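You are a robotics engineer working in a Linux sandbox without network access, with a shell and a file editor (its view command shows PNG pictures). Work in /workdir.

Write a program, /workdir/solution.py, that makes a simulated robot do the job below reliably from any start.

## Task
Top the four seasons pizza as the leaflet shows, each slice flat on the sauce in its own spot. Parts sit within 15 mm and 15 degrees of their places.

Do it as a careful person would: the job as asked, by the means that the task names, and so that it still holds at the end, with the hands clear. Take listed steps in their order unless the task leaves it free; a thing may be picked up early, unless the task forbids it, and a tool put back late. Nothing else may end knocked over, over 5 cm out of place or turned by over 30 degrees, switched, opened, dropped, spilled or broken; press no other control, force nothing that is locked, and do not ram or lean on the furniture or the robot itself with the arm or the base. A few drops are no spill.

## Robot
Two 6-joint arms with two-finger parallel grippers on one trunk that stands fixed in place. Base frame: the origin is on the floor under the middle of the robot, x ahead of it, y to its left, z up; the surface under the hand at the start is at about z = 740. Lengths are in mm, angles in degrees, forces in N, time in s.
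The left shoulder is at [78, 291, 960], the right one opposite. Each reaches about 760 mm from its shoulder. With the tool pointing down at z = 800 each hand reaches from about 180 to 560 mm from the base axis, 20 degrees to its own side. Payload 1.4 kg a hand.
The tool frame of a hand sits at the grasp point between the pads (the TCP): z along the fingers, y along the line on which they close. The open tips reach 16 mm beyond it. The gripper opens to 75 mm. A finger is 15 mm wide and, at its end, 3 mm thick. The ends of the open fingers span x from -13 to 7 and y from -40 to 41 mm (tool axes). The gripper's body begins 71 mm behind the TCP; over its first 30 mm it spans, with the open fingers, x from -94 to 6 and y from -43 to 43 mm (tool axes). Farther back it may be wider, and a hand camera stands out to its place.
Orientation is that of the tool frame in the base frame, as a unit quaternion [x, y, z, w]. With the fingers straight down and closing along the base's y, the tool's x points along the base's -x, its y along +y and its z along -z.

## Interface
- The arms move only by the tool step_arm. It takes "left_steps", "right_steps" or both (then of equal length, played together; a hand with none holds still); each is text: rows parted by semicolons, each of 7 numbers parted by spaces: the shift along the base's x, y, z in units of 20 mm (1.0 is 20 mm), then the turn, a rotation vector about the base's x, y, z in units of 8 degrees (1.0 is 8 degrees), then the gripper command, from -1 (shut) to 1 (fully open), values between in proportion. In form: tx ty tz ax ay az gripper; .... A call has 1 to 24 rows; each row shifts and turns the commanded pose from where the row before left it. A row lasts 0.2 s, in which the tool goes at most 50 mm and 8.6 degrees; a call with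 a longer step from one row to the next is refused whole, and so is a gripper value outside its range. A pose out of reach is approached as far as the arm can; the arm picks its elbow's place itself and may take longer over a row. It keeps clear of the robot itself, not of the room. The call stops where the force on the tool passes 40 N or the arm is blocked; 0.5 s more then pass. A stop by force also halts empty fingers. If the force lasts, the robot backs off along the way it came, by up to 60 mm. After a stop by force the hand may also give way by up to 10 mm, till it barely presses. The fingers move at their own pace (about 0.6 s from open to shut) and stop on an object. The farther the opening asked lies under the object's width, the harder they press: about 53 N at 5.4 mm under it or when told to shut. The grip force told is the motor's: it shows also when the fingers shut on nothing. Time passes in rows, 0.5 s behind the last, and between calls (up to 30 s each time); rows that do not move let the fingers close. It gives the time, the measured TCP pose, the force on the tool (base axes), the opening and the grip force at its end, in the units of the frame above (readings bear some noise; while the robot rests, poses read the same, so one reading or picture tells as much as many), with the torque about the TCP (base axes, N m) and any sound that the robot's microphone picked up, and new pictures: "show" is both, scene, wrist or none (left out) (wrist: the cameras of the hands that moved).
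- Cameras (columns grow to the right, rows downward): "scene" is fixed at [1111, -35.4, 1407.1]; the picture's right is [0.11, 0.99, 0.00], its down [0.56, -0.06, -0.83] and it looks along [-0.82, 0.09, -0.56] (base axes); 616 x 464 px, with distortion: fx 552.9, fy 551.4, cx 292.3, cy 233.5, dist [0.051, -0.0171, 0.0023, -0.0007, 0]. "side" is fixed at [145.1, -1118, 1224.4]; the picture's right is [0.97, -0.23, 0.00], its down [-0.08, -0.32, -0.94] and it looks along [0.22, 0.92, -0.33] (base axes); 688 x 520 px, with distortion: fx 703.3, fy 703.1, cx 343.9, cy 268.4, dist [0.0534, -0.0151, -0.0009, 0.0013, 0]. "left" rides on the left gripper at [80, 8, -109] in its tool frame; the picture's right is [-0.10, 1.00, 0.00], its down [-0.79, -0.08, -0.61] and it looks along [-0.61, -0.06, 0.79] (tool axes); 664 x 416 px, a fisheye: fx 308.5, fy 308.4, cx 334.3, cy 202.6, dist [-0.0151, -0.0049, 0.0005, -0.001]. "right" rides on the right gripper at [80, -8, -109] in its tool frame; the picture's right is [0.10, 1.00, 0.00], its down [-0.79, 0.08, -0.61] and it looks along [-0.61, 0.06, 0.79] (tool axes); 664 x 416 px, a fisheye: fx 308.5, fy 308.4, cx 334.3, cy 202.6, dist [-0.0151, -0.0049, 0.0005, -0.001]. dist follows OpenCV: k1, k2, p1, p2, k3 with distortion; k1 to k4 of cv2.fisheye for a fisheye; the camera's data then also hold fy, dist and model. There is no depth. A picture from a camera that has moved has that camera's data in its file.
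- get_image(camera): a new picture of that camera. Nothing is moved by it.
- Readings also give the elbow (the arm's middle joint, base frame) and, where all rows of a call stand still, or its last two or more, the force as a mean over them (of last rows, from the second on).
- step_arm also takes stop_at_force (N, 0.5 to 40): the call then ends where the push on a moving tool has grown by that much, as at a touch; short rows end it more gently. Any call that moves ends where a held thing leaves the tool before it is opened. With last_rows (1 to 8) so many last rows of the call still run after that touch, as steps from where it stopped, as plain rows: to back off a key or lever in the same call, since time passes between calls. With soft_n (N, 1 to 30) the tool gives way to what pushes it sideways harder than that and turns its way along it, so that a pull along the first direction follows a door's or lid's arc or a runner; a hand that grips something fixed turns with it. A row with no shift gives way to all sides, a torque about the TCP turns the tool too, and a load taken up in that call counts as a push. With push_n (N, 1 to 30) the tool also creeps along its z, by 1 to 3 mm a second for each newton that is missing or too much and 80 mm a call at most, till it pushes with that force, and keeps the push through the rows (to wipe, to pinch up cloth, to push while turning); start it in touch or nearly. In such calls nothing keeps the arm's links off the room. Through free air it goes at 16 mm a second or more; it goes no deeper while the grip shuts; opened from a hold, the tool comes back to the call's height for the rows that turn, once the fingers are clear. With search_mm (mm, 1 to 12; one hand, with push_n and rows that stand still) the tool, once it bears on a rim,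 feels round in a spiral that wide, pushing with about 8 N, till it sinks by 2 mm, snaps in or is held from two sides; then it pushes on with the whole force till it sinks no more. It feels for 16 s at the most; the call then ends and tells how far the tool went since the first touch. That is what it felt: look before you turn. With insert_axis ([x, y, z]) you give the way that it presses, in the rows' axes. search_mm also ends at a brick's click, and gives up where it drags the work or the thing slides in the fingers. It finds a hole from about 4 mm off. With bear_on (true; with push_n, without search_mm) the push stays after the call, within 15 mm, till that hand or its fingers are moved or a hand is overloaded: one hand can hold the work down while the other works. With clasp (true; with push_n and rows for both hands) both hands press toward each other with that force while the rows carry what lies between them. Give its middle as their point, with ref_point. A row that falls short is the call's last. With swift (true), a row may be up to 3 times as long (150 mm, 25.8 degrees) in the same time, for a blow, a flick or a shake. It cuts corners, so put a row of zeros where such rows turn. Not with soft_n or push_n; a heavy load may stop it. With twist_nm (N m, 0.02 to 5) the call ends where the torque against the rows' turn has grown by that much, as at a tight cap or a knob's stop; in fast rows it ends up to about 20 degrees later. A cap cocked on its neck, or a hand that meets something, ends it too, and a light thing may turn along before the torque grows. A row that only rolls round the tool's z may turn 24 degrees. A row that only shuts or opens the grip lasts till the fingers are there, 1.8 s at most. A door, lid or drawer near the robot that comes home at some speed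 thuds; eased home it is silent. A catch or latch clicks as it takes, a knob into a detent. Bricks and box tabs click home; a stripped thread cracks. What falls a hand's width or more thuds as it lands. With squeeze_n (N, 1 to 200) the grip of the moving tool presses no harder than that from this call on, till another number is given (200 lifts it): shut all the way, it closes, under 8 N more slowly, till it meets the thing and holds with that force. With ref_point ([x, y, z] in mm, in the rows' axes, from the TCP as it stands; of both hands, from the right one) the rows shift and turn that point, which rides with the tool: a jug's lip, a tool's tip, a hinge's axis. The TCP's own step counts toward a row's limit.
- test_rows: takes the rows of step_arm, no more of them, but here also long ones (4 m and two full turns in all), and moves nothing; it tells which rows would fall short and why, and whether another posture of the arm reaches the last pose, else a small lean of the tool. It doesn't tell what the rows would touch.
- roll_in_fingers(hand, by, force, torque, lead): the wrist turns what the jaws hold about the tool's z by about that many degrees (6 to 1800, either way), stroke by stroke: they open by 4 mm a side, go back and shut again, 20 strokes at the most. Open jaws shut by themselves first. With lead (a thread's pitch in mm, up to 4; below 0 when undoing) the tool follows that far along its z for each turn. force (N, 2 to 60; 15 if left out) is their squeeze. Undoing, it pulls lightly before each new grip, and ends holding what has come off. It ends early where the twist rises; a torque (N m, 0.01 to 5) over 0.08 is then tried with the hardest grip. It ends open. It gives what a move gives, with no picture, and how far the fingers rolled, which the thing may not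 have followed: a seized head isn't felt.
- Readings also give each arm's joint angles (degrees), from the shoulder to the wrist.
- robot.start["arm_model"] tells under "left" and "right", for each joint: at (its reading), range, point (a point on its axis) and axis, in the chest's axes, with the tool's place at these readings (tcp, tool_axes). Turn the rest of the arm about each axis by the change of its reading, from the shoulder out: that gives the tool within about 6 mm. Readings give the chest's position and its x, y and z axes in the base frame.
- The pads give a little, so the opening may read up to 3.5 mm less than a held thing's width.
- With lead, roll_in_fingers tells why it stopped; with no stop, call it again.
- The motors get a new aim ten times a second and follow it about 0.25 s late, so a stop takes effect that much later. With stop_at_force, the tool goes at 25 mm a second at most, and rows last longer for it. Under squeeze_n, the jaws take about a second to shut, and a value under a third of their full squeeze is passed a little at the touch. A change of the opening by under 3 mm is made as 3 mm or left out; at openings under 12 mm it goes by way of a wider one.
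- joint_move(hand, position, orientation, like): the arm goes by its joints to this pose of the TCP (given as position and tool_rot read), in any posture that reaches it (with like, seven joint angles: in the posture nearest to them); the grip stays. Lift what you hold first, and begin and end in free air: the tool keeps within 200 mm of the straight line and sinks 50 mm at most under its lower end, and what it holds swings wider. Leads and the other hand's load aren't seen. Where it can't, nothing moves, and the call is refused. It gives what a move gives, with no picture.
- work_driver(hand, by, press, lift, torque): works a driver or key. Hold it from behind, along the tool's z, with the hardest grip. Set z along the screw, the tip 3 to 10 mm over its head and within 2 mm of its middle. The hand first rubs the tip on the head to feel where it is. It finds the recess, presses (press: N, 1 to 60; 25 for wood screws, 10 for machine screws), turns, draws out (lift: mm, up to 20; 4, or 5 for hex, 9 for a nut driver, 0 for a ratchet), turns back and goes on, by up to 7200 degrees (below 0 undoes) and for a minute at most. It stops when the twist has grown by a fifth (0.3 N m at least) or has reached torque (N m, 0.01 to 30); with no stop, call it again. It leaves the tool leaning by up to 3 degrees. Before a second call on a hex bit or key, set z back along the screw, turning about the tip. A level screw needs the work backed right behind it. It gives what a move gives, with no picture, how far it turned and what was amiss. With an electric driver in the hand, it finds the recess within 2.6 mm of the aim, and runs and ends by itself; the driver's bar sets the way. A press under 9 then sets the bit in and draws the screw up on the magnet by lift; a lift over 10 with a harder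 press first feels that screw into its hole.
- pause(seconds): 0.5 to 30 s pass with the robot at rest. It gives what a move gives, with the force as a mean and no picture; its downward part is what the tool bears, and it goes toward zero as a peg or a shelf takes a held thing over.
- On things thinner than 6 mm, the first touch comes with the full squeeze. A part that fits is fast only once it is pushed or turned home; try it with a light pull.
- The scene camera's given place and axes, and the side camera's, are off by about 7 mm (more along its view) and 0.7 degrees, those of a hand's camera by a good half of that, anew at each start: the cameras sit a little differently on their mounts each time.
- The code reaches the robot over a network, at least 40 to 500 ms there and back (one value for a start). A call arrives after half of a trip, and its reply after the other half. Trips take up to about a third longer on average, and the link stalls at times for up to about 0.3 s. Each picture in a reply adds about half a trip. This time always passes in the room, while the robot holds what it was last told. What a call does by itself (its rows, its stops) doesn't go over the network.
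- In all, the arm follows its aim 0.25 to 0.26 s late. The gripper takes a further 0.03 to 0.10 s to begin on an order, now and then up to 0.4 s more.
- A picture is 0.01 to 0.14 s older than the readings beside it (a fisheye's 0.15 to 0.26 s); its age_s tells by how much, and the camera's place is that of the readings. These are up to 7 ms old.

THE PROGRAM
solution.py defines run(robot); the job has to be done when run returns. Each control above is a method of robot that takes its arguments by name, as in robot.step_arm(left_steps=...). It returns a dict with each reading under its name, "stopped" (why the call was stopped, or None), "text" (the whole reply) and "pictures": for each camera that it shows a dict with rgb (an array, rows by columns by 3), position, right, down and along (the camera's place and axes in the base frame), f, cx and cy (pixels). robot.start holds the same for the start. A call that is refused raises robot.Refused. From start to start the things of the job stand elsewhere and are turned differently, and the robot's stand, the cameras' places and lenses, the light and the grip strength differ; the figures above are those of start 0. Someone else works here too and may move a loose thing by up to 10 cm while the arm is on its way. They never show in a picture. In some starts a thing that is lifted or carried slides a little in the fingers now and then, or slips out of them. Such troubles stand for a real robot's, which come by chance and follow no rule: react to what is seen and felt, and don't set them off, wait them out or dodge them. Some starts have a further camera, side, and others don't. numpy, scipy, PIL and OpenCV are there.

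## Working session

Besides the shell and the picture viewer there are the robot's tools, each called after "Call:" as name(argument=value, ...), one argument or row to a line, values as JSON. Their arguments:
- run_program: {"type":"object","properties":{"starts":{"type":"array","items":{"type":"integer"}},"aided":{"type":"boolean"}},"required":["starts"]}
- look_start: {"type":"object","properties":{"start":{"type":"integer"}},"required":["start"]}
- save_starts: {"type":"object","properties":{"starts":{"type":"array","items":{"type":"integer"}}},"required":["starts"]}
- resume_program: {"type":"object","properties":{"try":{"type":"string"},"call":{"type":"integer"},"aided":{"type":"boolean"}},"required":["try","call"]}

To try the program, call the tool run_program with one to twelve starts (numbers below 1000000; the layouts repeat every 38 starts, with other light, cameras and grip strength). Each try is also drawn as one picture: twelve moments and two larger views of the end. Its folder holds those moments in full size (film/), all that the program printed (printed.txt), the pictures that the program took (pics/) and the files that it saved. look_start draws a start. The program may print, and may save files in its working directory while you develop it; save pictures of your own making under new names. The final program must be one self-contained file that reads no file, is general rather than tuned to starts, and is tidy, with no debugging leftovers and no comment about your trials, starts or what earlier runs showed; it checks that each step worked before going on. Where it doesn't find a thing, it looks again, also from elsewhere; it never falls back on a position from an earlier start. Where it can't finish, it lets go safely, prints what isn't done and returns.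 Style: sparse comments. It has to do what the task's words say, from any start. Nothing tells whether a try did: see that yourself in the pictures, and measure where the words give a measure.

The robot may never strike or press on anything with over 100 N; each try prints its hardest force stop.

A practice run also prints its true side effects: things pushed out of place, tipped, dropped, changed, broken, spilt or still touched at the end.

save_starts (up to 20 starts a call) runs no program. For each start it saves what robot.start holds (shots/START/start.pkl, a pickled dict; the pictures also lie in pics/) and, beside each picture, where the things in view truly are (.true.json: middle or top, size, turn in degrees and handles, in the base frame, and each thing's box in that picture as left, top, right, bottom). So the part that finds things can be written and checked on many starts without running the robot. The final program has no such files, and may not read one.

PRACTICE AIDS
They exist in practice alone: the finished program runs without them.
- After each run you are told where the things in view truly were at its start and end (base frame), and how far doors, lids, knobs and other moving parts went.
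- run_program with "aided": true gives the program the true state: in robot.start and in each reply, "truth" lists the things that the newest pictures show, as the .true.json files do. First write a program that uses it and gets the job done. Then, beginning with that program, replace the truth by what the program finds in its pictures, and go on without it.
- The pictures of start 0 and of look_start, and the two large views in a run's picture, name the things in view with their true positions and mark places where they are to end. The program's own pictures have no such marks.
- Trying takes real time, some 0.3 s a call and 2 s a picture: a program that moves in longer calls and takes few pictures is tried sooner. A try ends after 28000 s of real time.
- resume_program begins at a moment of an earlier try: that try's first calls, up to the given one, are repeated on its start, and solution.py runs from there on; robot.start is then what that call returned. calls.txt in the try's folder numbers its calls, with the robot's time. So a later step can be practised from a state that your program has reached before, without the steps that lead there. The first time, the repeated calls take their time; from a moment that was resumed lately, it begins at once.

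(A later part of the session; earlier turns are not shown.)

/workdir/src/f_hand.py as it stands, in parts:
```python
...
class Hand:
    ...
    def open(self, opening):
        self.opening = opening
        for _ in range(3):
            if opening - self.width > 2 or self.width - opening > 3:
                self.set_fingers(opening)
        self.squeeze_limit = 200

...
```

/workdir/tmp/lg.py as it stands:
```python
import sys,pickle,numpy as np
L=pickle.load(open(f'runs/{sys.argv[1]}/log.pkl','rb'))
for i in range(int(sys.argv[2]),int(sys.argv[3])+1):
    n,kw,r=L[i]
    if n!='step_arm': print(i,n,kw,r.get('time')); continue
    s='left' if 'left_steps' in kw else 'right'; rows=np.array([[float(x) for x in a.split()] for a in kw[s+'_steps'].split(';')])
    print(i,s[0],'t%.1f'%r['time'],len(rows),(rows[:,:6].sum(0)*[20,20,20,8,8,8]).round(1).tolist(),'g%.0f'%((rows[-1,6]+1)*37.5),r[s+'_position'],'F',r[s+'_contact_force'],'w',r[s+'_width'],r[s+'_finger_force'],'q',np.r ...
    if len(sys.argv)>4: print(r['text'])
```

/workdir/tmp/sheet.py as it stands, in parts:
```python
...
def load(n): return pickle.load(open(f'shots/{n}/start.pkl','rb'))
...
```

```bash
cd /workdir; cat > tmp/tr.py <<'E'
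import sys,pickle,numpy as np
L=pickle.load(open(f'runs/{sys.argv[1]}/log.pkl','rb'))
name=sys.argv[2]
for i in range(int(sys.argv[3]),int(sys.argv[4])+1):
    n,kw,r=L[i]
    print(i,n[:4],[ (np.round(t['centre'],1).tolist(),t.get('size'),t['tilt'],t['yaw']) for t in r.get('truth',[]) if name in t['name']])
E
python3 tmp/tr.py 016_start0 tomato 72 102 | cut -c1-260; python3 - <<'E'
import pickle
L=pickle.load(open('/workdir/runs/016_start0/log.pkl','rb'))
print([t for t in L[84][2]['truth'] if 'tomato' in t['name']])
print(L[78][2]['text'])
print(L[108][2]['text'])
E
ls runs/016_start0/pics | head -40
```

```text
72 get_ [([356.0, 400.0, 749.0], [40.0, 40.0, 11.0], 0, 167.0), ([462.0, 89.0, 766.0], [40.0, 40.0, 11.0], 0, 20.0), ([225.0, 417.0, 745.0], [40.0, 40.0, 11.0], 0, -84.0)]
73 step [([356.0, 400.0, 749.0], [40.0, 40.0, 11.0], 0, 167.0), ([462.0, 89.0, 766.0], [40.0, 40.0, 11.0], 0, 20.0), ([225.0, 417.0, 745.0], [40.0, 40.0, 11.0], 0, -84.0)]
74 get_ [([356.0, 400.0, 749.0], [40.0, 40.0, 11.0], 0, 167.0), ([462.0, 89.0, 766.0], [40.0, 40.0, 11.0], 0, 20.0), ([225.0, 417.0, 745.0], [40.0, 40.0, 11.0], 0, -84.0)]
75 step [([356.0, 400.0, 749.0], [40.0, 40.0, 11.0], 0, 167.0), ([462.0, 89.0, 766.0], [40.0, 40.0, 11.0], 0, 20.0), ([225.0, 417.0, 745.0], [40.0, 40.0, 11.0], 0, -84.0)]
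76 step [([356.0, 400.0, 749.0], [40.0, 40.0, 11.0], 0, 167.0), ([462.0, 89.0, 766.0], [40.0, 40.0, 11.0], 0, 20.0), ([225.0, 417.0, 745.0], [40.0, 40.0, 11.0], 0, -84.0)]
77 step [([357.0, 400.0, 750.0], [40.0, 40.0, 11.0], 0, 167.0), ([462.0, 89.0, 766.0], [40.0, 40.0, 11.0], 0, 20.0), ([225.0, 417.0, 745.0], [40.0, 40.0, 11.0], 0, -84.0)]
78 step [([356.0, 399.0, 749.0], [40.0, 40.0, 11.0], 0, 172.0), ([462.0, 89.0, 766.0], [40.0, 40.0, 11.0], 0, 20.0), ([225.0, 417.0, 745.0], [40.0, 40.0, 11.0], 0, -84.0)]
79 step [([356.0, 399.0, 749.0], [40.0, 40.0, 11.0], 0, 172.0), ([462.0, 89.0, 766.0], [40.0, 40.0, 11.0], 0, 20.0), ([225.0, 417.0, 745.0], [40.0, 40.0, 11.0], 0, -84.0)]
80 step [([356.0, 399.0, 749.0], [40.0, 40.0, 11.0], 0, 172.0), ([462.0, 89.0, 766.0], [40.0, 40.0, 11.0], 0, 20.0), ([225.0, 417.0, 745.0], [40.0, 40.0, 11.0], 0, -84.0)]
81 step [([356.0, 399.0, 749.0], [40.0, 40.0, 11.0], 0, 172.0), ([462.0, 89.0, 766.0], [40.0, 40.0, 11.0], 0, 20.0), ([225.0, 417.0, 745.0], [40.0, 40.0, 11.0], 0, -84.0)]
82 step [([356.0, 399.0, 749.0], [40.0, 40.0, 11.0], 0, 172.0), ([462.0, 89.0, 766.0], [40.0, 40.0, 11.0], 0, 20.0), ([225.0, 417.0, 745.0], [40.0, 40.0, 11.0], 0, -84.0)]
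83 step [([356.0, 399.0, 749.0], [40.0, 40.0, 11.0], 0, 172.0), ([462.0, 89.0, 766.0], [40.0, 40.0, 11.0], 0, 20.0), ([225.0, 417.0, 745.0], [40.0, 40.0, 11.0], 0, -84.0)]
84 get_ [([356.0, 399.0, 749.0], [40.0, 40.0, 11.0], 0, 172.0), ([462.0, 89.0, 766.0], [40.0, 40.0, 11.0], 0, 20.0), ([225.0, 417.0, 745.0], [40.0, 40.0, 11.0], 0, -84.0)]
85 step [([356.0, 399.0, 749.0], [40.0, 40.0, 11.0], 0, 172.0), ([462.0, 89.0, 766.0], [40.0, 40.0, 11.0], 0, 20.0), ([225.0, 417.0, 745.0], [40.0, 40.0, 11.0], 0, -84.0)]
86 get_ [([356.0, 399.0, 749.0], [40.0, 40.0, 11.0], 0, 172.0), ([462.0, 89.0, 766.0], [40.0, 40.0, 11.0], 0, 20.0), ([225.0, 417.0, 745.0], [40.0, 40.0, 11.0], 0, -84.0)]
87 step [([356.0, 399.0, 749.0], [40.0, 40.0, 11.0], 0, 172.0), ([462.0, 89.0, 766.0], [40.0, 40.0, 11.0], 0, 20.0), ([225.0, 417.0, 745.0], [40.0, 40.0, 11.0], 0, -84.0)]
88 step [([356.0, 399.0, 749.0], [40.0, 40.0, 11.0], 0, 172.0), ([462.0, 89.0, 766.0], [40.0, 40.0, 11.0], 0, 20.0), ([225.0, 417.0, 745.0], [40.0, 40.0, 11.0], 0, -84.0)]
89 step [([356.0, 399.0, 749.0], [40.0, 40.0, 11.0], 0, 172.0), ([462.0, 89.0, 766.0], [40.0, 40.0, 11.0], 0, 20.0), ([225.0, 417.0, 745.0], [40.0, 40.0, 11.0], 0, -84.0)]
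90 step [([356.0, 399.0, 749.0], [40.0, 40.0, 11.0], 0, 172.0), ([462.0, 89.0, 766.0], [40.0, 40.0, 11.0], 0, 20.0), ([227.0, 418.0, 746.0], [40.0, 40.0, 11.0], 0, -83.0)]
91 step [([356.0, 399.0, 749.0], [40.0, 40.0, 11.0], 0, 172.0), ([462.0, 89.0, 766.0], [40.0, 40.0, 11.0], 0, 20.0), ([226.0, 418.0, 746.0], [40.0, 40.0, 11.0], 0, -84.0)]
92 step [([356.0, 399.0, 749.0], [40.0, 40.0, 11.0], 0, 172.0), ([462.0, 89.0, 766.0], [40.0, 40.0, 11.0], 0, 20.0), ([226.0, 418.0, 746.0], [40.0, 40.0, 11.0], 0, -84.0)]
93 step [([356.0, 399.0, 749.0], [40.0, 40.0, 11.0], 0, 172.0), ([462.0, 89.0, 766.0], [40.0, 40.0, 11.0], 0, 20.0), ([226.0, 418.0, 746.0], [40.0, 40.0, 11.0], 0, -84.0)]
94 step [([356.0, 399.0, 749.0], [40.0, 40.0, 11.0], 0, 172.0), ([462.0, 89.0, 766.0], [40.0, 40.0, 11.0], 0, 20.0), ([226.0, 418.0, 746.0], [40.0, 40.0, 11.0], 0, -84.0)]
95 step [([356.0, 399.0, 749.0], [40.0, 40.0, 11.0], 0, 172.0), ([462.0, 89.0, 766.0], [40.0, 40.0, 11.0], 0, 20.0), ([226.0, 418.0, 746.0], [40.0, 40.0, 11.0], 0, -84.0)]
96 get_ [([356.0, 399.0, 749.0], [40.0, 40.0, 11.0], 0, 172.0), ([462.0, 89.0, 766.0], [40.0, 40.0, 11.0], 0, 20.0), ([226.0, 418.0, 746.0], [40.0, 40.0, 11.0], 0, -84.0)]
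97 step [([356.0, 399.0, 749.0], [40.0, 40.0, 11.0], 0, 172.0), ([462.0, 89.0, 766.0], [40.0, 40.0, 11.0], 0, 20.0), ([226.0, 418.0, 746.0], [40.0, 40.0, 11.0], 0, -84.0)]
98 step [([356.0, 399.0, 749.0], [40.0, 40.0, 11.0], 0, 172.0), ([462.0, 89.0, 766.0], [40.0, 40.0, 11.0], 0, 20.0), ([226.0, 418.0, 746.0], [40.0, 40.0, 11.0], 0, -84.0)]
99 get_ [([356.0, 399.0, 749.0], [40.0, 40.0, 11.0], 0, 172.0), ([462.0, 89.0, 766.0], [40.0, 40.0, 11.0], 0, 20.0), ([226.0, 418.0, 746.0], [40.0, 40.0, 11.0], 0, -84.0)]
100 step [([356.0, 399.0, 749.0], [40.0, 40.0, 11.0], 0, 172.0), ([462.0, 89.0, 766.0], [40.0, 40.0, 11.0], 0, 20.0), ([226.0, 418.0, 746.0], [40.0, 40.0, 11.0], 0, -84.0)]
101 get_ [([356.0, 399.0, 749.0], [40.0, 40.0, 11.0], 0, 172.0), ([462.0, 89.0, 766.0], [40.0, 40.0, 11.0], 0, 20.0), ([226.0, 418.0, 746.0], [40.0, 40.0, 11.0], 0, -84.0)]
102 step [([356.0, 399.0, 749.0], [40.0, 40.0, 11.0], 0, 172.0), ([462.0, 89.0, 766.0], [40.0, 40.0, 11.0], 0, 20.0), ([226.0, 418.0, 746.0], [40.0, 40.0, 11.0], 0, -84.0)]
[{'name': 'tomato slice', 'centre': [356.0, 399.0, 749.0], 'size': [40.0, 40.0, 11.0], 'yaw': 172.0, 'tilt': 0, 'foot_top_z': [744.0, 755.0]}, {'name': 'tomato slice', 'centre': [462.0, 89.0, 766.0], 'size': [40.0, 40.0, 11.0], 'yaw': 20.0, 'tilt': 0, 'foot_top_z': [760.0, 771.0]}, {'name': 'tomato slice', 'centre': [225.0, 417.0, 745.0], 'size': [40.0, 40.0, 11.0], 'yaw': -84.0, 'tilt': 0, 'foot_top_z': [740.0, 751.0]}]
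time: 143.3
left_position: [355.5, 394.5, 759.0]
left_tool_rot: [-0.585, 0.803, 0.089, 0.072]
left_contact_force: [4.9, 1.7, 0.6]
left_mean force: [0.13, 0.04, 1.22]
left_ft_torque: [0.03, 0.15, -0.08]
left_width: 38.1
left_finger_force: 1.3
left_joint angles: [-17.6, 28.7, 0.0, 123.0, 23.6, 102.3, 53.9]
left_elbow: [200.1, 344.0, 1192.0]
right_position: [297.1, -412.4, 917.0]
right_tool_rot: [0.04, 0.999, 0.025, -0.011]
right_contact_force: [-2.0, 0.7, -0.4]
right_mean force: [-1.14, 0.92, -0.45]
right_ft_torque: [0.02, -0.01, -0.03]
right_width: 51.8
right_finger_force: 0.0
right_joint angles: [-23.6, 10.8, 0.0, 107.6, 63.9, 87.8, -19.1]
right_elbow: [124.1, -328.0, 1218.9]
left joints allow a turn about the tool's z of: [180.0, -60.0]
chest position: [0.1, 0.2, 960.0]
chest axes: [[1.0, 0.0, 0.0], [0.0, 1.0, 0.0001], [0.0, -0.0001, 1.0]]
time: 192.5
left_position: [222.0, 410.6, 755.9]
left_tool_rot: [-0.612, 0.783, 0.095, 0.058]
left_contact_force: [-1.0, 1.1, 3.0]
left_mean force: [-1.1, 0.91, 2.97]
left_ft_torque: [0.02, 0.12, -0.04]
left_width: 32.2
left_finger_force: 4.6
left_joint angles: [-33.1, 12.2, 0.0, 151.0, 11.1, 101.5, 42.4]
left_elbow: [123.1, 341.1, 1218.2]
right_position: [297.3, -412.6, 917.2]
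right_tool_rot: [0.04, 0.999, 0.025, -0.012]
right_contact_force: [-0.6, 1.0, -0.4]
right_mean force: [-0.56, 0.39, -0.18]
right_ft_torque: [-0.01, -0.05, -0.04]
right_width: 51.8
right_finger_force: 0.1
right_joint angles: [-23.6, 10.8, 0.0, 107.5, 64.0, 87.8, -19.1]
right_elbow: [123.8, -328.0, 1218.9]
left joints allow a turn about the tool's z of: [10.0, -30.0]
chest position: [0.1, 0.2, 960.0]
chest axes: [[1.0, 0.0, 0.0], [0.0, 1.0, 0.0], [0.0, 0.0, 1.0]]
stopped in row 2 (left hand): the held thing left the tool; the commanded pose is now the measured one
000_left.json
000_left.png
000_right.json
000_right.png
000_scene.json
000_scene.png
000_side.json
000_side.png
003_left.json
003_left.png
006_left.json
006_left.png
010_right.json
010_right.png
014_left.json
014_left.png
023_left.json
023_left.png
026_left.json
026_left.png
035_left.json
035_left.png
038_left.json
038_left.png
047_left.json
047_left.png
051_right.json
051_right.png
053_right.json
053_right.png
056_right.json
056_right.png
063_right.json
063_right.png
070_right.json
070_right.png
074_left.json
074_left.png
083_left.json
083_left.png
```

```bash
cd /workdir; cat > tmp/pv.py <<'E'
import sys,pickle,numpy as np,cv2
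L=pickle.load(open(f'runs/{sys.argv[1]}/log.pkl','rb'))
out=[]
for i in map(int,sys.argv[2:]):
    p=next(iter(L[i][2]['pictures'].values()))['rgb']
    c=cv2.resize(p[70:300,200:470],None,fx=2,fy=2,interpolation=cv2.INTER_CUBIC)
    cv2.putText(c,str(i),(5,20),0,.7,(255,255,0),2); out.append(c)
while len(out)%3: out.append(out[0]*0)
cv2.imwrite('tmp/a.png',np.vstack([np.hstack(out[i:i+3]) for i in range(0,len(out),3)])[...,::-1])
E
python3 tmp/pv.py 016_start0 74 84 99 86 101 117
```

```text
(no output)
```

View /workdir/tmp/a.png

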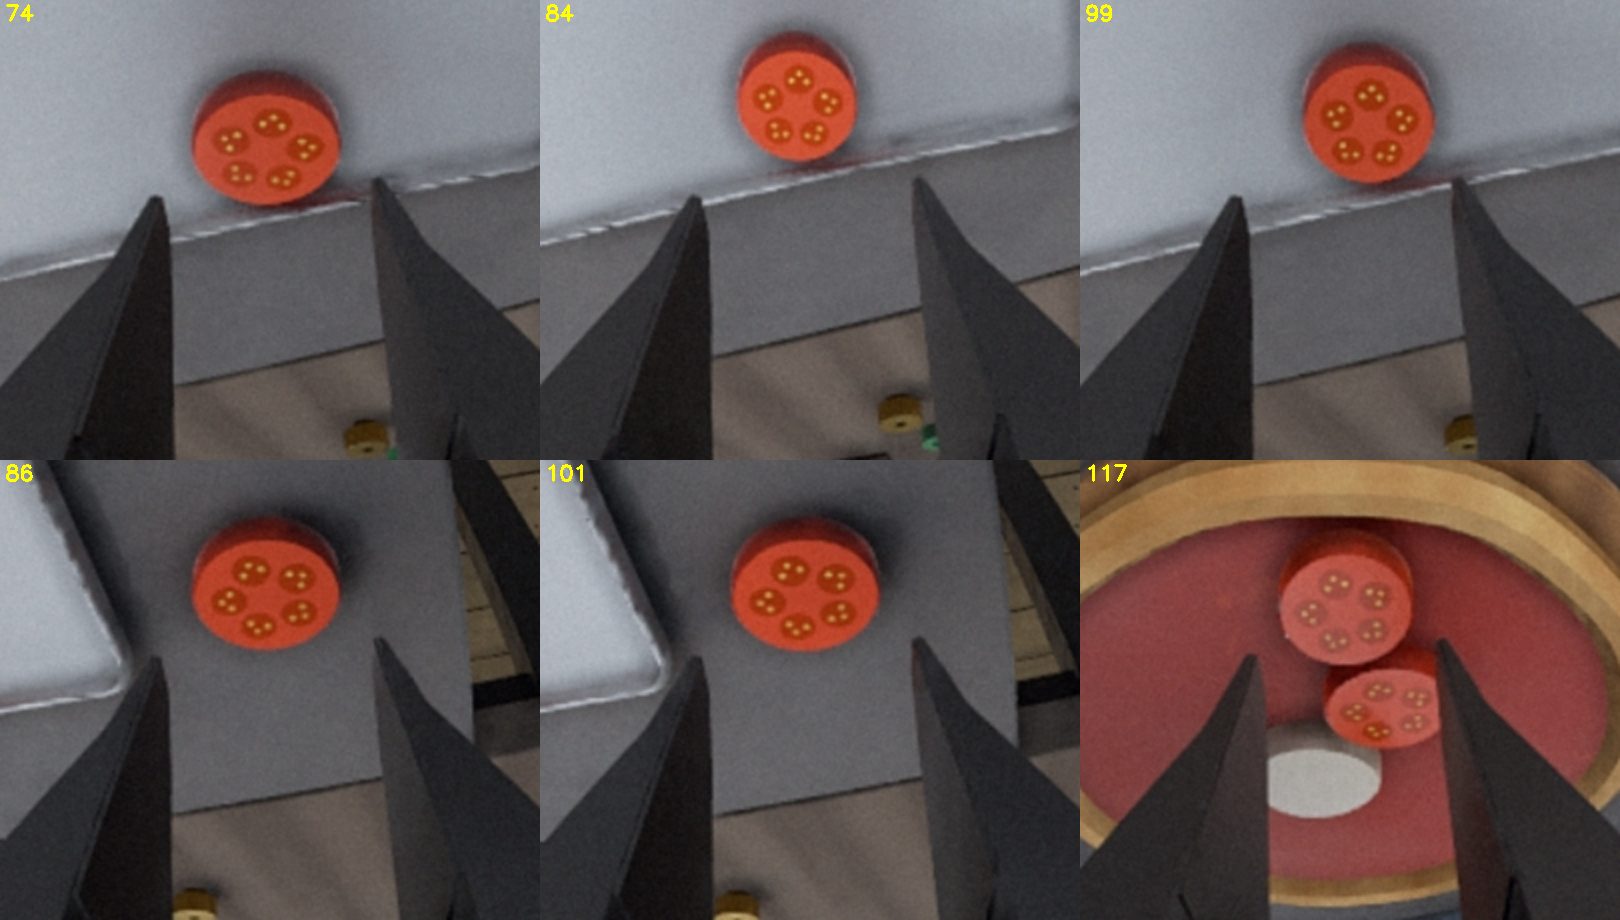

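```bash
cd /workdir
cat > tmp/gr.py <<'E'
import sys,pickle,numpy as np
for run in sys.argv[1:]:
    L=pickle.load(open(f'runs/{run}/log.pkl','rb')); last={'left':(75,75,0),'right':(75,75,0)}; t0=0
    print(run)
    for i,e in enumerate(L):
        if not isinstance(e,tuple): continue
        n,kw,r=e
        if n!='step_arm':
            continue
        s='left' if 'left_steps' in kw else 'right'; rows=np.array([[float(x) for x in a.split()] for a in kw[s+'_steps'].split(';')])
        g=((rows[:,6]+1)*37.5).round(1); w,F=r[s+'_width'],r[s+'_finger_force']
        if abs(g-last[s][0]).max()>0.05 or abs(w-last[s][1])>0.5 or abs(F-last[s][2])>.8:
            gs=[float(x) for k,x in enumerate(g) if k==0 or x!=g[k-1]]
            if g[-1]<70: print(' ',i,s[0],'n%d'%len(rows),'mv' if abs(rows[:,:6]).max()>0 else '  ','sq',kw.get('squeeze_n'),'from',last[s][1],gs,'->',w,F,'dt%.2f'%(r['time']-t0),'STOP' if r['stopped'] else '')
        last[s]=(g[-1],w,F); t0=r['time']
E
python3 tmp/gr.py 014_start0 015_start0 | cut -c1-150
```

```text
Traceback (most recent call last):
  File "/workdir/tmp/gr.py", line 3, in <module>
    L=pickle.load(open(f'runs/{run}/log.pkl','rb')); last={'left':(75,75,0),'right':(75,75,0)}; t0=0
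                  ~~~~^^^^^^^^^^^^^^^^^^^^^^^^^^^^
FileNotFoundError: [Errno 2] No such file or directory: 'runs/014_start0/log.pkl'
```

```bash
cd /workdir; python3 tmp/gr.py 013_start0 016_start4 | cut -c1-150 | grep -v "\[32.0\]\|\[38.0\]"; ls tmp/*.py | tr '\n' ' '
```

```text
013_start0
  17 l n3    sq 4.0 from 38.9 [0.0] -> 17.0 5.9 dt2.80 
  18 l n15 mv sq 4.0 from 17.0 [0.0] -> 16.3 5.3 dt3.80 
  26 l n3    sq 4.0 from 38.9 [0.0] -> 16.6 6.1 dt2.90 
  27 l n6 mv sq 4.0 from 16.6 [0.0] -> 16.3 4.8 dt1.90 
  37 r n6 mv sq 4.0 from 75.1 [55.0] -> 55.9 0.0 dt2.40 
  43 r n3    sq 4.0 from 55.9 [0.0] -> 43.7 3.3 dt2.10 
  50 r n1    sq 4.0 from 43.7 [51.7] -> 51.4 0.1 dt1.00 
  54 l n10 mv sq 4.0 from 75.1 [49.0] -> 48.1 0.1 dt2.70 
  58 l n3    sq 4.0 from 48.1 [0.0] -> 37.0 3.0 dt1.90 
  64 l n1    sq 4.0 from 37.0 [45.0] -> 45.1 0.1 dt1.10 
  67 l n12 mv sq 4.0 from 45.1 [49.0] -> 48.8 0.0 dt3.50 
  71 l n3    sq 4.0 from 48.8 [0.0] -> 31.4 7.3 dt2.60 
  72 l n1    sq 4.0 from 31.4 [49.0] -> 49.2 0.0 dt1.00 
  79 l n3    sq 4.0 from 49.2 [0.0] -> 37.7 3.0 dt2.00 
  80 l n5 mv sq 4.0 from 37.7 [0.0] -> 32.9 4.4 dt2.20 
  89 l n1    sq 4.0 from 33.3 [41.3] -> 41.1 0.0 dt1.10 
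  92 l n24 mv sq 4.0 from 41.1 [49.0] -> 49.2 0.0 dt5.80 
  231 l n3    sq 4.0 from 49.2 [0.0] -> 30.0 5.9 dt2.50 
  232 l n1    sq 4.0 from 30.0 [49.0] -> 48.8 0.1 dt1.00 
016_start4
  14 l n3    sq 4 from 38.1 [0.0] -> 0.0 9.8 dt3.50 
  27 l n3    sq 4 from 38.1 [0.0] -> 0.0 0.3 dt3.00 STOP
  38 l n3    sq 4 from 37.8 [0.0] -> 0.0 35.6 dt3.30 
  47 l n3    sq 4 from 38.1 [0.0] -> 0.0 26.3 dt3.70 
  56 l n3    sq 4 from 38.1 [0.0] -> 14.4 3.9 dt3.40 
  57 l n18 mv sq 4 from 14.4 [0.0] -> 0.0 40.5 dt2.40 STOP
  66 l n3    sq 4 from 37.8 [0.0] -> 0.0 0.4 dt3.20 STOP
  76 l n3    sq 4 from 37.4 [0.0] -> 15.7 5.8 dt3.20 
  77 l n15 mv sq 4 from 15.7 [0.0] -> 0.0 0.0 dt3.90 STOP
  86 r n3    sq 4 from 38.1 [0.0] -> 15.7 5.7 dt2.90 
  87 r n16 mv sq 4 from 15.7 [0.0] -> 0.0 13.9 dt3.20 STOP
  96 l n3    sq 4 from 37.8 [0.0] -> 15.4 6.9 dt2.70 
  97 l n14 mv sq 4 from 15.4 [0.0] -> 16.0 4.7 dt3.40 
  109 l n3    sq 4 from 37.8 [0.0] -> 16.0 4.6 dt3.20 
  110 l n15 mv sq 4 from 16.0 [0.0] -> 0.0 6.2 dt1.60 STOP
  128 r n8 mv sq 200 from 74.6 [55.0] -> 54.7 0.0 dt3.70 
  132 r n1    sq 200 from 54.7 [45.0] -> 44.8 1.1 dt1.10 
  133 r n2    sq 200 from 44.8 [52.3, 43.8] -> 43.2 5.0 dt2.00 STOP
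  137 r n1    sq 200 from 43.2 [51.8] -> 52.2 0.1 dt1.00 
  141 l n9 mv sq 200 from 74.9 [49.0] -> 49.0 0.1 dt2.50 
  148 l n1    sq 200 from 49.0 [39.0] -> 39.0 0.7 dt1.10 
  149 l n2    sq 200 from 39.0 [46.1, 37.6] -> 37.8 2.5 dt1.70 STOP
  153 l n1    sq 200 from 37.8 [45.6] -> 45.8 0.0 dt0.90 
  162 l n8 mv sq 200 from 74.6 [49.0] -> 48.6 0.2 dt3.20 
  167 l n1    sq 200 from 48.6 [39.0] -> 39.0 1.4 dt1.70 STOP
  168 l n2    sq 200 from 39.0 [46.5, 38.0] -> 38.4 2.2 dt1.50 
  177 l n1    sq 200 from 38.4 [46.0] -> 46.4 0.0 dt0.90 
  180 l n16 mv sq 200 from 46.4 [49.0] -> 49.3 0.1 dt4.40 
  186 l n1    sq 200 from 49.3 [39.0] -> 39.4 0.5 dt1.30 
  187 l n2    sq 200 from 39.4 [46.0, 37.5] -> 37.8 2.6 dt1.30 
  190 l n23 mv sq 200 from 37.8 [37.5] -> 37.8 3.0 dt7.00 
  191 l n1    sq 200 from 37.8 [45.5] -> 45.8 0.0 dt1.10 
  216 r n9 mv sq 200 from 74.9 [55.0] -> 55.0 0.0 dt3.30 
tmp/ba.py tmp/ba2.py tmp/ba3.py tmp/ba4.py tmp/calib_script.py tmp/cam.py tmp/col.py tmp/exp_fric.py tmp/exp_head.py tmp/fing.py tmp/fing2.py tmp/fr.py tmp/fr2.py tmp/gap.py tmp/gr.py tmp/kin.py tmp/leaf.py tmp/leaf2.py tmp/lg.py tmp/mont.py tmp/ov.py tmp/piz.py tmp/piz2.py tmp/plot.py tmp/pv.py tmp/reach.py tmp/rp.py tmp/sheet.py tmp/sheet2.py tmp/sub.py tmp/survey_only.py tmp/t.py tmp/t1.py tmp/t10.py tmp/t11.py tmp/t12.py tmp/t13.py tmp/t2.py tmp/t3.py tmp/t4.py tmp/t4b.py tmp/t5.py tmp/t6.py tmp/t7.py tmp/t8.py tmp/t9.py tmp/tr.py tmp/trk.py tmp/v1.py 
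```

```bash
cd /workdir; ls runs/014_start0; cat runs/014_start0/printed.txt | cut -c1-220 | head -70; python3 tmp/gr.py 015_start0 015_start4 | cut -c1-150 | grep -v "\[32.0\]\|\[38.0\]"
```

```text
calls.txt
film
film.png
printed.txt
solution.py
sq 1 13.3:37.4/2.5 14.2:37.4/2.8 15.1:37.4/2.9 16.2:47.4/0.0
sq 1 17.6:38.5/0.9 18.5:38.5/0.9 19.4:38.5/0.6 20.4:46.6/0.0
sq 1 21.9:38.1/1.7 22.8:38.1/2.5 23.6:38.1/1.7 24.7:47.0/0.2
sq 2 26.1:38.1/1.1 27.0:38.1/1.3 27.9:38.1/1.4 28.9:47.0/0.1
sq 2 30.4:35.9/8.7 31.3:35.1/5.5 32.1:35.1/5.2 33.0:47.4/0.0
sq 2 34.7:35.9/2.8 35.5:35.9/2.8 36.4:35.9/2.8 37.5:47.0/0.0
pos 2 39 38.7:38.1/0.5 39.6:38.1/0.4 40.7:47.4/0.0
pos 2 38 41.9:37.4/1.2 42.8:37.4/1.1 43.9:47.4/0.0
pos 2 37 45.5:36.3/2.7 46.4:36.3/3.0 47.4:47.0/0.0
pos 2 36 49.3:28.5/12.9 49.9:35.9/0.1 51.0:47.0/0.1
pos 200 39 52.0:38.9/0.1 52.9:38.9/0.0 53.8:47.0/0.1
pos 200 38 54.8:37.7/0.1 55.7:37.7/0.0 56.8:47.0/0.1
pos 200 37 57.8:37.0/0.1 58.7:37.0/0.2 59.8:47.0/0.1
pos 200 36 60.6:35.9/0.1 61.5:35.9/0.0 62.5:47.0/0.0
pos 35.5 63.4:35.9/0.0 64.3:35.9/0.0 65.3:47.0/0.0
pos 35 66.2:34.8/0.1 67.1:34.8/0.0 68.1:47.0/0.1
pos 34.5 69.2:34.8/0.0 70.1:34.8/0.0 71.1:47.0/0.0
pos 34 72.2:34.0/0.0 73.0:34.0/0.0 74.1:47.0/0.1
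pos 38 75.2:37.7/0.0 76.0:37.7/0.1 77.3:47.0/0.0
015_start0
  17 l n3    sq 4 from 38.1 [0.0] -> 15.9 5.4 dt3.20 
  18 l n15 mv sq 4 from 15.9 [0.0] -> 15.2 3.3 dt3.70 
  26 l n3    sq 4 from 37.7 [0.0] -> 17.0 5.6 dt3.00 
  27 l n4 mv sq 4 from 17.0 [0.0] -> 16.6 2.9 dt1.50 
  35 l n3    sq 4 from 38.1 [0.0] -> 16.3 4.6 dt2.90 
  46 r n6 mv sq 200 from 75.1 [55.0] -> 55.1 0.1 dt2.40 
  50 r n2    sq 200 from 55.1 [50.3, 45.7] -> 45.9 0.0 dt1.20 
  51 r n2    sq 200 from 45.9 [49.1, 44.5] -> 43.3 3.7 dt1.10 
  57 r n1    sq 200 from 43.3 [52.5] -> 52.2 0.0 dt1.00 
  61 l n10 mv sq 200 from 75.1 [49.0] -> 48.8 0.1 dt2.70 
  65 l n2    sq 200 from 48.8 [44.3, 39.7] -> 40.0 0.0 dt1.20 
  66 l n2    sq 200 from 40.0 [43.1, 38.5] -> 37.0 3.4 dt1.50 
  71 l n1    sq 200 from 37.0 [46.5] -> 47.0 0.0 dt1.00 
  74 l n12 mv sq 200 from 47.0 [49.0] -> 50.0 0.1 dt3.40 
  78 l n2    sq 200 from 50.0 [44.3, 39.7] -> 40.0 0.1 dt1.20 
  79 l n2    sq 200 from 40.0 [43.1, 38.5] -> 37.0 3.1 dt1.10 
  84 l n1    sq 200 from 37.0 [46.5] -> 47.0 0.0 dt1.00 
  87 l n12 mv sq 200 from 47.0 [49.0] -> 50.0 0.0 dt3.50 
  93 l n2    sq 200 from 50.0 [44.3, 39.7] -> 40.0 0.3 dt1.20 
  94 l n2    sq 200 from 40.0 [43.1, 38.5] -> 38.9 0.9 dt5.90 
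  95 l n2    sq 200 from 38.9 [42.4, 37.8] -> 36.6 4.2 dt2.00 STOP
  101 l n1    sq 200 from 36.6 [45.8] -> 45.5 0.1 dt1.10 
  104 l n12 mv sq 200 from 45.5 [43.1] -> 42.5 0.0 dt3.40 
  108 l n2    sq 200 from 42.5 [38.4, 33.8] -> 33.7 1.2 dt1.10 
  109 l n2    sq 200 from 33.7 [37.7, 33.1] -> 33.3 2.7 dt1.40 STOP
  115 l n1    sq 200 from 33.3 [41.1] -> 41.1 0.0 dt1.10 
  118 l n10 mv sq 200 from 41.1 [43.1] -> 44.0 0.0 dt3.20 
  122 l n2    sq 200 from 44.0 [38.4, 33.8] -> 32.6 3.5 dt1.50 
  126 l n1 mv sq 200 from 32.6 [33.8] -> 32.6 4.4 dt1.10 
  128 l n1    sq 200 from 32.6 [41.8] -> 41.4 0.1 dt1.00 
  131 l n12 mv sq 200 from 41.4 [43.1] -> 41.4 0.1 dt3.40 
  135 l n2    sq 200 from 41.4 [38.4, 33.8] -> 34.0 1.2 dt1.10 
  136 l n2    sq 200 from 34.0 [37.7, 33.1] -> 33.3 1.8 dt1.20 
  137 l n2    sq 200 from 33.3 [37.0, 32.4] -> 32.9 3.4 dt1.40 
  144 l n1    sq 200 from 32.9 [40.4] -> 40.7 0.1 dt1.10 
  148 r n8 mv sq 200 from 52.2 [45.0] -> 45.1 0.1 dt2.30 
  182 r n8 mv sq 200 from 75.1 [49.0] -> 48.8 0.0 dt4.20 
  254 l n12 mv sq 200 from 74.7 [49.0] -> 48.8 0.0 dt3.10 
  261 l n2    sq 200 from 48.8 [44.3, 39.7] -> 40.0 0.0 dt1.30 
  262 l n2    sq 200 from 40.0 [43.1, 38.5] -> 37.0 2.7 dt1.40 
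  268 l n1    sq 200 from 37.0 [46.5] -> 47.0 0.0 dt1.10 
  337 l n12 mv sq 200 from 74.7 [49.0] -> 48.8 0.0 dt3.00 
  343 l n2    sq 200 from 48.8 [44.3, 39.7] -> 40.0 0.1 dt1.30 
  344 l n2    sq 200 from 40.0 [43.1, 38.5] -> 37.0 2.7 dt1.20 
  350 l n1    sq 200 from 37.0 [46.5] -> 46.2 0.0 dt1.10 
  396 r n16 mv sq 200 from 75.1 [49.0] -> 48.8 0.0 dt3.90 
015_start4
  17 l n3    sq 4 from 38.1 [0.0] -> 15.7 7.6 dt2.90 
  18 l n18 mv sq 4 from 15.7 [0.0] -> 13.4 5.3 dt4.80 
  26 l n3    sq 4 from 37.8 [0.0] -> 15.4 4.8 dt3.40 
  27 l n16 mv sq 4 from 15.4 [0.0] -> 0.0 18.7 dt4.30 STOP
  37 l n3    sq 4 from 37.8 [0.0] -> 15.4 5.0 dt3.10 
  38 l n15 mv sq 4 from 15.4 [0.0] -> 15.4 4.1 dt3.80 
  46 l n3    sq 4 from 37.8 [0.0] -> 16.6 5.0 dt3.20 
  47 l n7 mv sq 4 from 16.6 [0.0] -> 16.3 4.1 dt2.10 
  55 l n3    sq 4 from 37.8 [0.0] -> 15.7 4.9 dt2.70 
  66 r n7 mv sq 200 from 74.9 [55.0] -> 55.0 0.0 dt3.10 
```

```bash
cd /workdir; sed -n 8,75p runs/016_start4/trace.txt | cut -c1-170 | grep -v "seat ()\|forget\|find_base"; python3 tmp/lg.py 016_start4 11 16 | cut -c1-200;  python3 tmp/lg.py 016_start4 106 112 | cut -c1-200; python3 tmp/tr.py 016_start4 base 11 16; grep stroke runs/015_start4/trace.txt | cut -c1-200
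```

```text
6 13s move ([300,420,900,0,0]) -> True [-0.2,0.4,-0.3] +1
7 17s move ([442.1,103.9,845.0,46.6,26.0]) -> True [-0.2,2.1,1.6] +1
8 17s look () -> None R mus(-6,1,-0,-0) boa(-4,2,-0) bas(-6,2,-2,1) +1
9 23s move ([300,-420,900,0,0]) -> True [0.1,-0.2,0.5] +1
10 27s move ([591.3,93.7,792.0,400.0,36.0] [591.3,93.7,784.8,400.0,36.0]) -> True [3.7,-5.0,11.7] +1
11 27s look () -> None L bas(-4,-0,-3,-0) +1
12 30s move ([592.6,91.5,762.6,400.0,36.0]) -> True [-1.4,0.9,-1.5] +1
13 31s move ([592.6,91.5,762.6,400.0,36.0]) -> True [-1.0,-0.5,1.0] +1
12 31s shift ([592.6,91.5,762.6,400.0,36.0] 2) -> 1.5  +2
14 34s set_fingers (0 0 0) -> None w0.0 F9.8 +1
14 34s shut () -> 0.0  +1
15 35s set_fingers (32) -> None w32.0 F0.1 +1
16 37s move ([592.6,91.5,792.0,40.0,36.0]) -> True [-0.8,1.1,-0.8] +1
9 37s stroke (L [[591.3,93.7,762.8,400.0,36.0],[560.3,36.3,762.8,383.3,36.0],[514.5,-10.5,762.8,366.7,36.0],[457.4,-43.6,762.8,350.0,36.0]]) -> [518.7,179.6]  +8
17 40s move ([465.5,193.6,865.0,-14.7,10.0]) -> True [-0.0,-0.2,-0.3] +1
18 40s look () -> None L boa bas(-4,-0,-3,-0) +1
19 45s move ([594.1,89.5,792.0,400.0,36.0] [594.1,89.5,784.9,400.0,36.0]) -> True [3.1,-3.4,7.6] +1
20 45s look () -> None L bas(-11,-2,-3,-65) +1
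19 45s stroke (L [[594.1,89.5,762.9,400.0,36.0],[563.2,32.1,762.9,383.3,36.0],[517.3,-14.7,762.9,366.7,36.0],[460.3,-47.8,762.9,350.0,36.0]]) -> [520.2,177.6]  +2
21 50s move ([594.1,89.5,792.0,40.0,36.0] [467.1,191.8,865.0,-14.9,10.0]) -> True [-0.0,0.1,-0.1] +1
22 50s look () -> None L boa(-5,-1,-0) bas(-4,-1,-3,-1) +1
23 56s move ([594.1,88.7,792.0,400.0,36.0] [594.1,88.7,784.9,400.0,36.0]) -> True [0.1,-2.2,3.2] +1
24 56s look () -> None L bas(-5,0,-3,0) +1
25 59s move ([592.5,90.0,762.3,400.0,36.0]) -> True [0.6,-2.1,2.5] +1
26 60s move ([592.5,90.0,762.3,400.0,36.0]) -> True [-0.0,0.2,-0.1] +1
25 60s shift ([592.5,90.0,762.3,400.0,36.0] 2) -> 0.2  +2
   STOP 27 stopped in row 3 (left hand): the held thing left the tool; the commanded pose is now the 
27 63s set_fingers (0 0 0) -> None w0.0 F0.3 +1
28 64s set_fingers (0 0 0) -> None w0.0 F0.2 +1
29 66s set_fingers (0 0 0) -> None w0.0 F0.2 +1
27 66s shut () -> 0.0  +3
30 67s set_fingers (32) -> None w32.0 F0.0 +1
31 68s move ([596.1,87.4,792.0,39.9,36.5]) -> True [0.5,-1.4,3.9] +1
23 68s stroke (L [[594.1,88.7,762.9,400.0,36.0],[563.1,31.3,762.9,383.3,36.0],[517.2,-15.6,762.9,366.7,36.0],[460.2,-48.6,762.9,350.0,36.0]]) -> [518.6,178.1]  +9
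32 71s move ([465.4,192.2,865.0,-14.9,10.0]) -> True [2.9,-1.0,2.9] +1
33 71s look () -> None L boa(-5,-0,-0) bas(-4,1,-2,0) +1
34 76s move ([595.8,88.3,792.0,400.0,36.0] [595.8,88.3,784.8,400.0,36.0]) -> True [0.7,-3.0,5.2] +1
35 76s look () -> None L bas(-4,1,-2,0) +1
36 80s move ([595.9,88.1,762.6,400.0,36.0]) -> True [1.5,-1.0,3.3] +1
37 81s move ([595.9,88.1,762.6,400.0,36.0]) -> True [-0.7,0.4,-1.9] +1
36 81s shift ([595.9,88.1,762.6,400.0,36.0] 2) -> 2.0  +2
38 84s set_fingers (0 0 0) -> None w0.0 F35.6 +1
38 84s shut () -> 0.0  +1
39 85s set_fingers (32) -> None w32.0 F0.1 +1
40 87s move ([595.9,88.1,792.0,40.0,36.0]) -> True [0.6,-0.4,0.3] +1
34 87s stroke (L [[595.8,88.3,762.8,400.0,36.0],[564.8,30.8,762.8,383.3,36.0],[519.0,-16.0,762.8,366.7,36.0],[462.0,-49.1,762.8,350.0,36.0]]) -> [521.9,176.2]  +7
41 90s move ([468.8,190.4,865.0,-15.0,10.0]) -> True [2.4,-0.6,1.4] +1
42 90s look () -> None L boa(-4,-0,-0) bas(-5,0,-3,-1) +1
43 96s move ([593.3,90.3,792.0,400.0,36.0] [593.3,90.3,784.8,400.0,36.0]) -> True [1.9,-4.2,6.9] +1
44 96s look () -> None L bas(-5,0,-3,-0) +1
45 99s move ([593.3,90.0,762.6,400.0,36.0]) -> True [0.4,0.5,3.2] +1
46 100s move ([593.3,90.0,762.6,400.0,36.0]) -> True [0.5,-0.8,-1.0] +1
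45 100s shift ([593.3,90.0,762.6,400.0,36.0] 2) -> 1.4  +2
47 103s set_fingers (0 0 0) -> None w0.0 F26.3 +1
11 get_image {'camera': 'left'} None
12 l t29.7 4 [2.4, -9.2, -15.8, -0.4, -1.9, 0.6] g38 [597.8, 80.2, 787.9] F [-2.1, 2.2, 1.6] w 38.1 0.1 q [28, 70, 0, 41, 50, 122, 65] 
13 l t30.6 1 [1.0, 0.4, 6.4, 0.1, -0.5, -0.2] g38 [597.5, 81.6, 785.4] F [2.1, -1.2, -1.6] w 38.1 0.1 q [28, 70, 0, 41, 50, 122, 65] 
14 l t34.1 3 [0.0, 0.0, 0.0, 0.0, 0.0, 0.0] g0 [598.0, 81.9, 790.1] F [0.1, -0.4, 0.2] w 0.0 9.8 q [28, 70, 0, 42, 49, 123, 65] 
15 l t35.2 1 [0.0, 0.0, 0.0, 0.0, 0.0, 0.0] g32 [598.3, 81.2, 790.2] F [-4.7, 3.4, 0.0] w 32.0 0.1 q [28, 70, 0, 42, 49, 123, 65] 
16 l t36.7 4 [0.8, 0.9, 34.1, -0.8, 0.1, 0.1] g32 [597.3, 82.5, 816.3] F [-2.7, 1.4, -1.7] w 32.0 0.1 q [28, 69, 0, 38, 55, 122, 65] 
106 l t227.9 7 [24.6, -141.6, -83.1, -6.1, -13.3, 20.2] g38 [509.2, -88.0, 805.6] F [-8.2, 7.7, -0.3] w 37.8 0.0 q [42, 73, 0, 30, 52, 102, 31] 
107 get_image {'camera': 'left'} None
108 l t231.0 5 [-2.5, -2.2, -29.8, 0.7, 0.3, -0.1] g38 [510.4, -90.9, 783.2] F [0.6, -0.7, 1.7] w 37.8 0.0 q [42, 75, 0, 32, 48, 102, 31] 
109 l t234.2 3 [0.0, 0.0, 0.0, 0.0, 0.0, 0.0] g0 [512.5, -91.4, 783.6] F [3.6, -2.9, 1.1] w 16.0 4.6 q [42, 75, 0, 30, 48, 102, 31] 
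110 l t235.8 15 [-107.6, 62.3, 7.5, -0.1, -2.3, -37.6] g0 [483.1, -84.8, 790.8] F [0.6, 0.0, -0.2] w 0.0 6.2 q [43, 60, 0, 59, 32, 99, 23] stopped in row 4 (left hand): the held thing left the tool; t
111 l t236.9 1 [0.0, 0.0, 0.0, 0.0, 0.0, 0.0] g32 [484.9, -85.3, 793.0] F [0.3, -1.3, -0.3] w 32.0 0.1 q [43, 60, 0, 59, 32, 99, 22] 
112 l t238.4 4 [0.3, -1.3, 28.6, -0.0, -0.5, -0.1] g32 [483.3, -83.7, 812.4] F [-7.8, 7.7, -1.4] w 32.0 0.1 q [43, 59, 0, 56, 36, 99, 22] 
11 get_ [([523.0, 180.0, 763.0], [250.0, 250.0, 17.0], 1, 24.0)]
12 step [([523.0, 180.0, 763.0], [250.0, 250.0, 17.0], 1, 24.0)]
13 step [([523.0, 180.0, 763.0], [250.0, 250.0, 17.0], 1, 24.0)]
14 step [([524.0, 178.0, 763.0], [250.0, 250.0, 17.0], 1, 24.0)]
15 step [([524.0, 178.0, 763.0], [250.0, 250.0, 17.0], 1, 24.0)]
16 step [([524.0, 178.0, 763.0], [250.0, 250.0, 17.0], 1, 24.0)]
14 38s stroke (L [[590.2,98.4,762.1,400.0,36.0],[559.2,40.9,762.1,383.3,36.0],[513.3,-5.9,762.1,366.7,36.0],[456.3,-38.9,762.1,350.0,36.0]]) -> [476.3,73.1]  +7
23 57s stroke (L [[502.7,196.2,763.2,350.0,36.0],[554.9,174.0,763.2,333.3,36.0],[598.4,137.7,763.2,316.7,36.0],[629.7,90.2,763.2,300.0,36.0]]) -> [532.4,41.5]  +7
32 76s stroke (L [[563.1,-50.3,762.7,370.0,36.0],[518.1,-56.3,762.7,356.7,36.0],[472.9,-51.8,762.7,343.3,36.0],[430.0,-37.0,762.7,330.0,36.0]]) -> [487.8,62.3]  +9
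43 93s stroke (L [[383.8,123.9,762.9,420.0,14.0],[399.4,127.6,762.9,416.7,14.0],[415.2,130.4,762.9,413.3,14.0],[431.1,132.3,762.9,410.0,14.0]]) -> [518.9,58.2]  +7
52 108s stroke (L [[404.6,-2.6,763.1,300.0,14.0],[410.1,-2.7,763.1,300.8,14.0],[415.5,-2.7,763.1,301.7,14.0],[421.0,-2.6,763.1,302.5,14.0]]) -> [517.7,59.4]  +7
```

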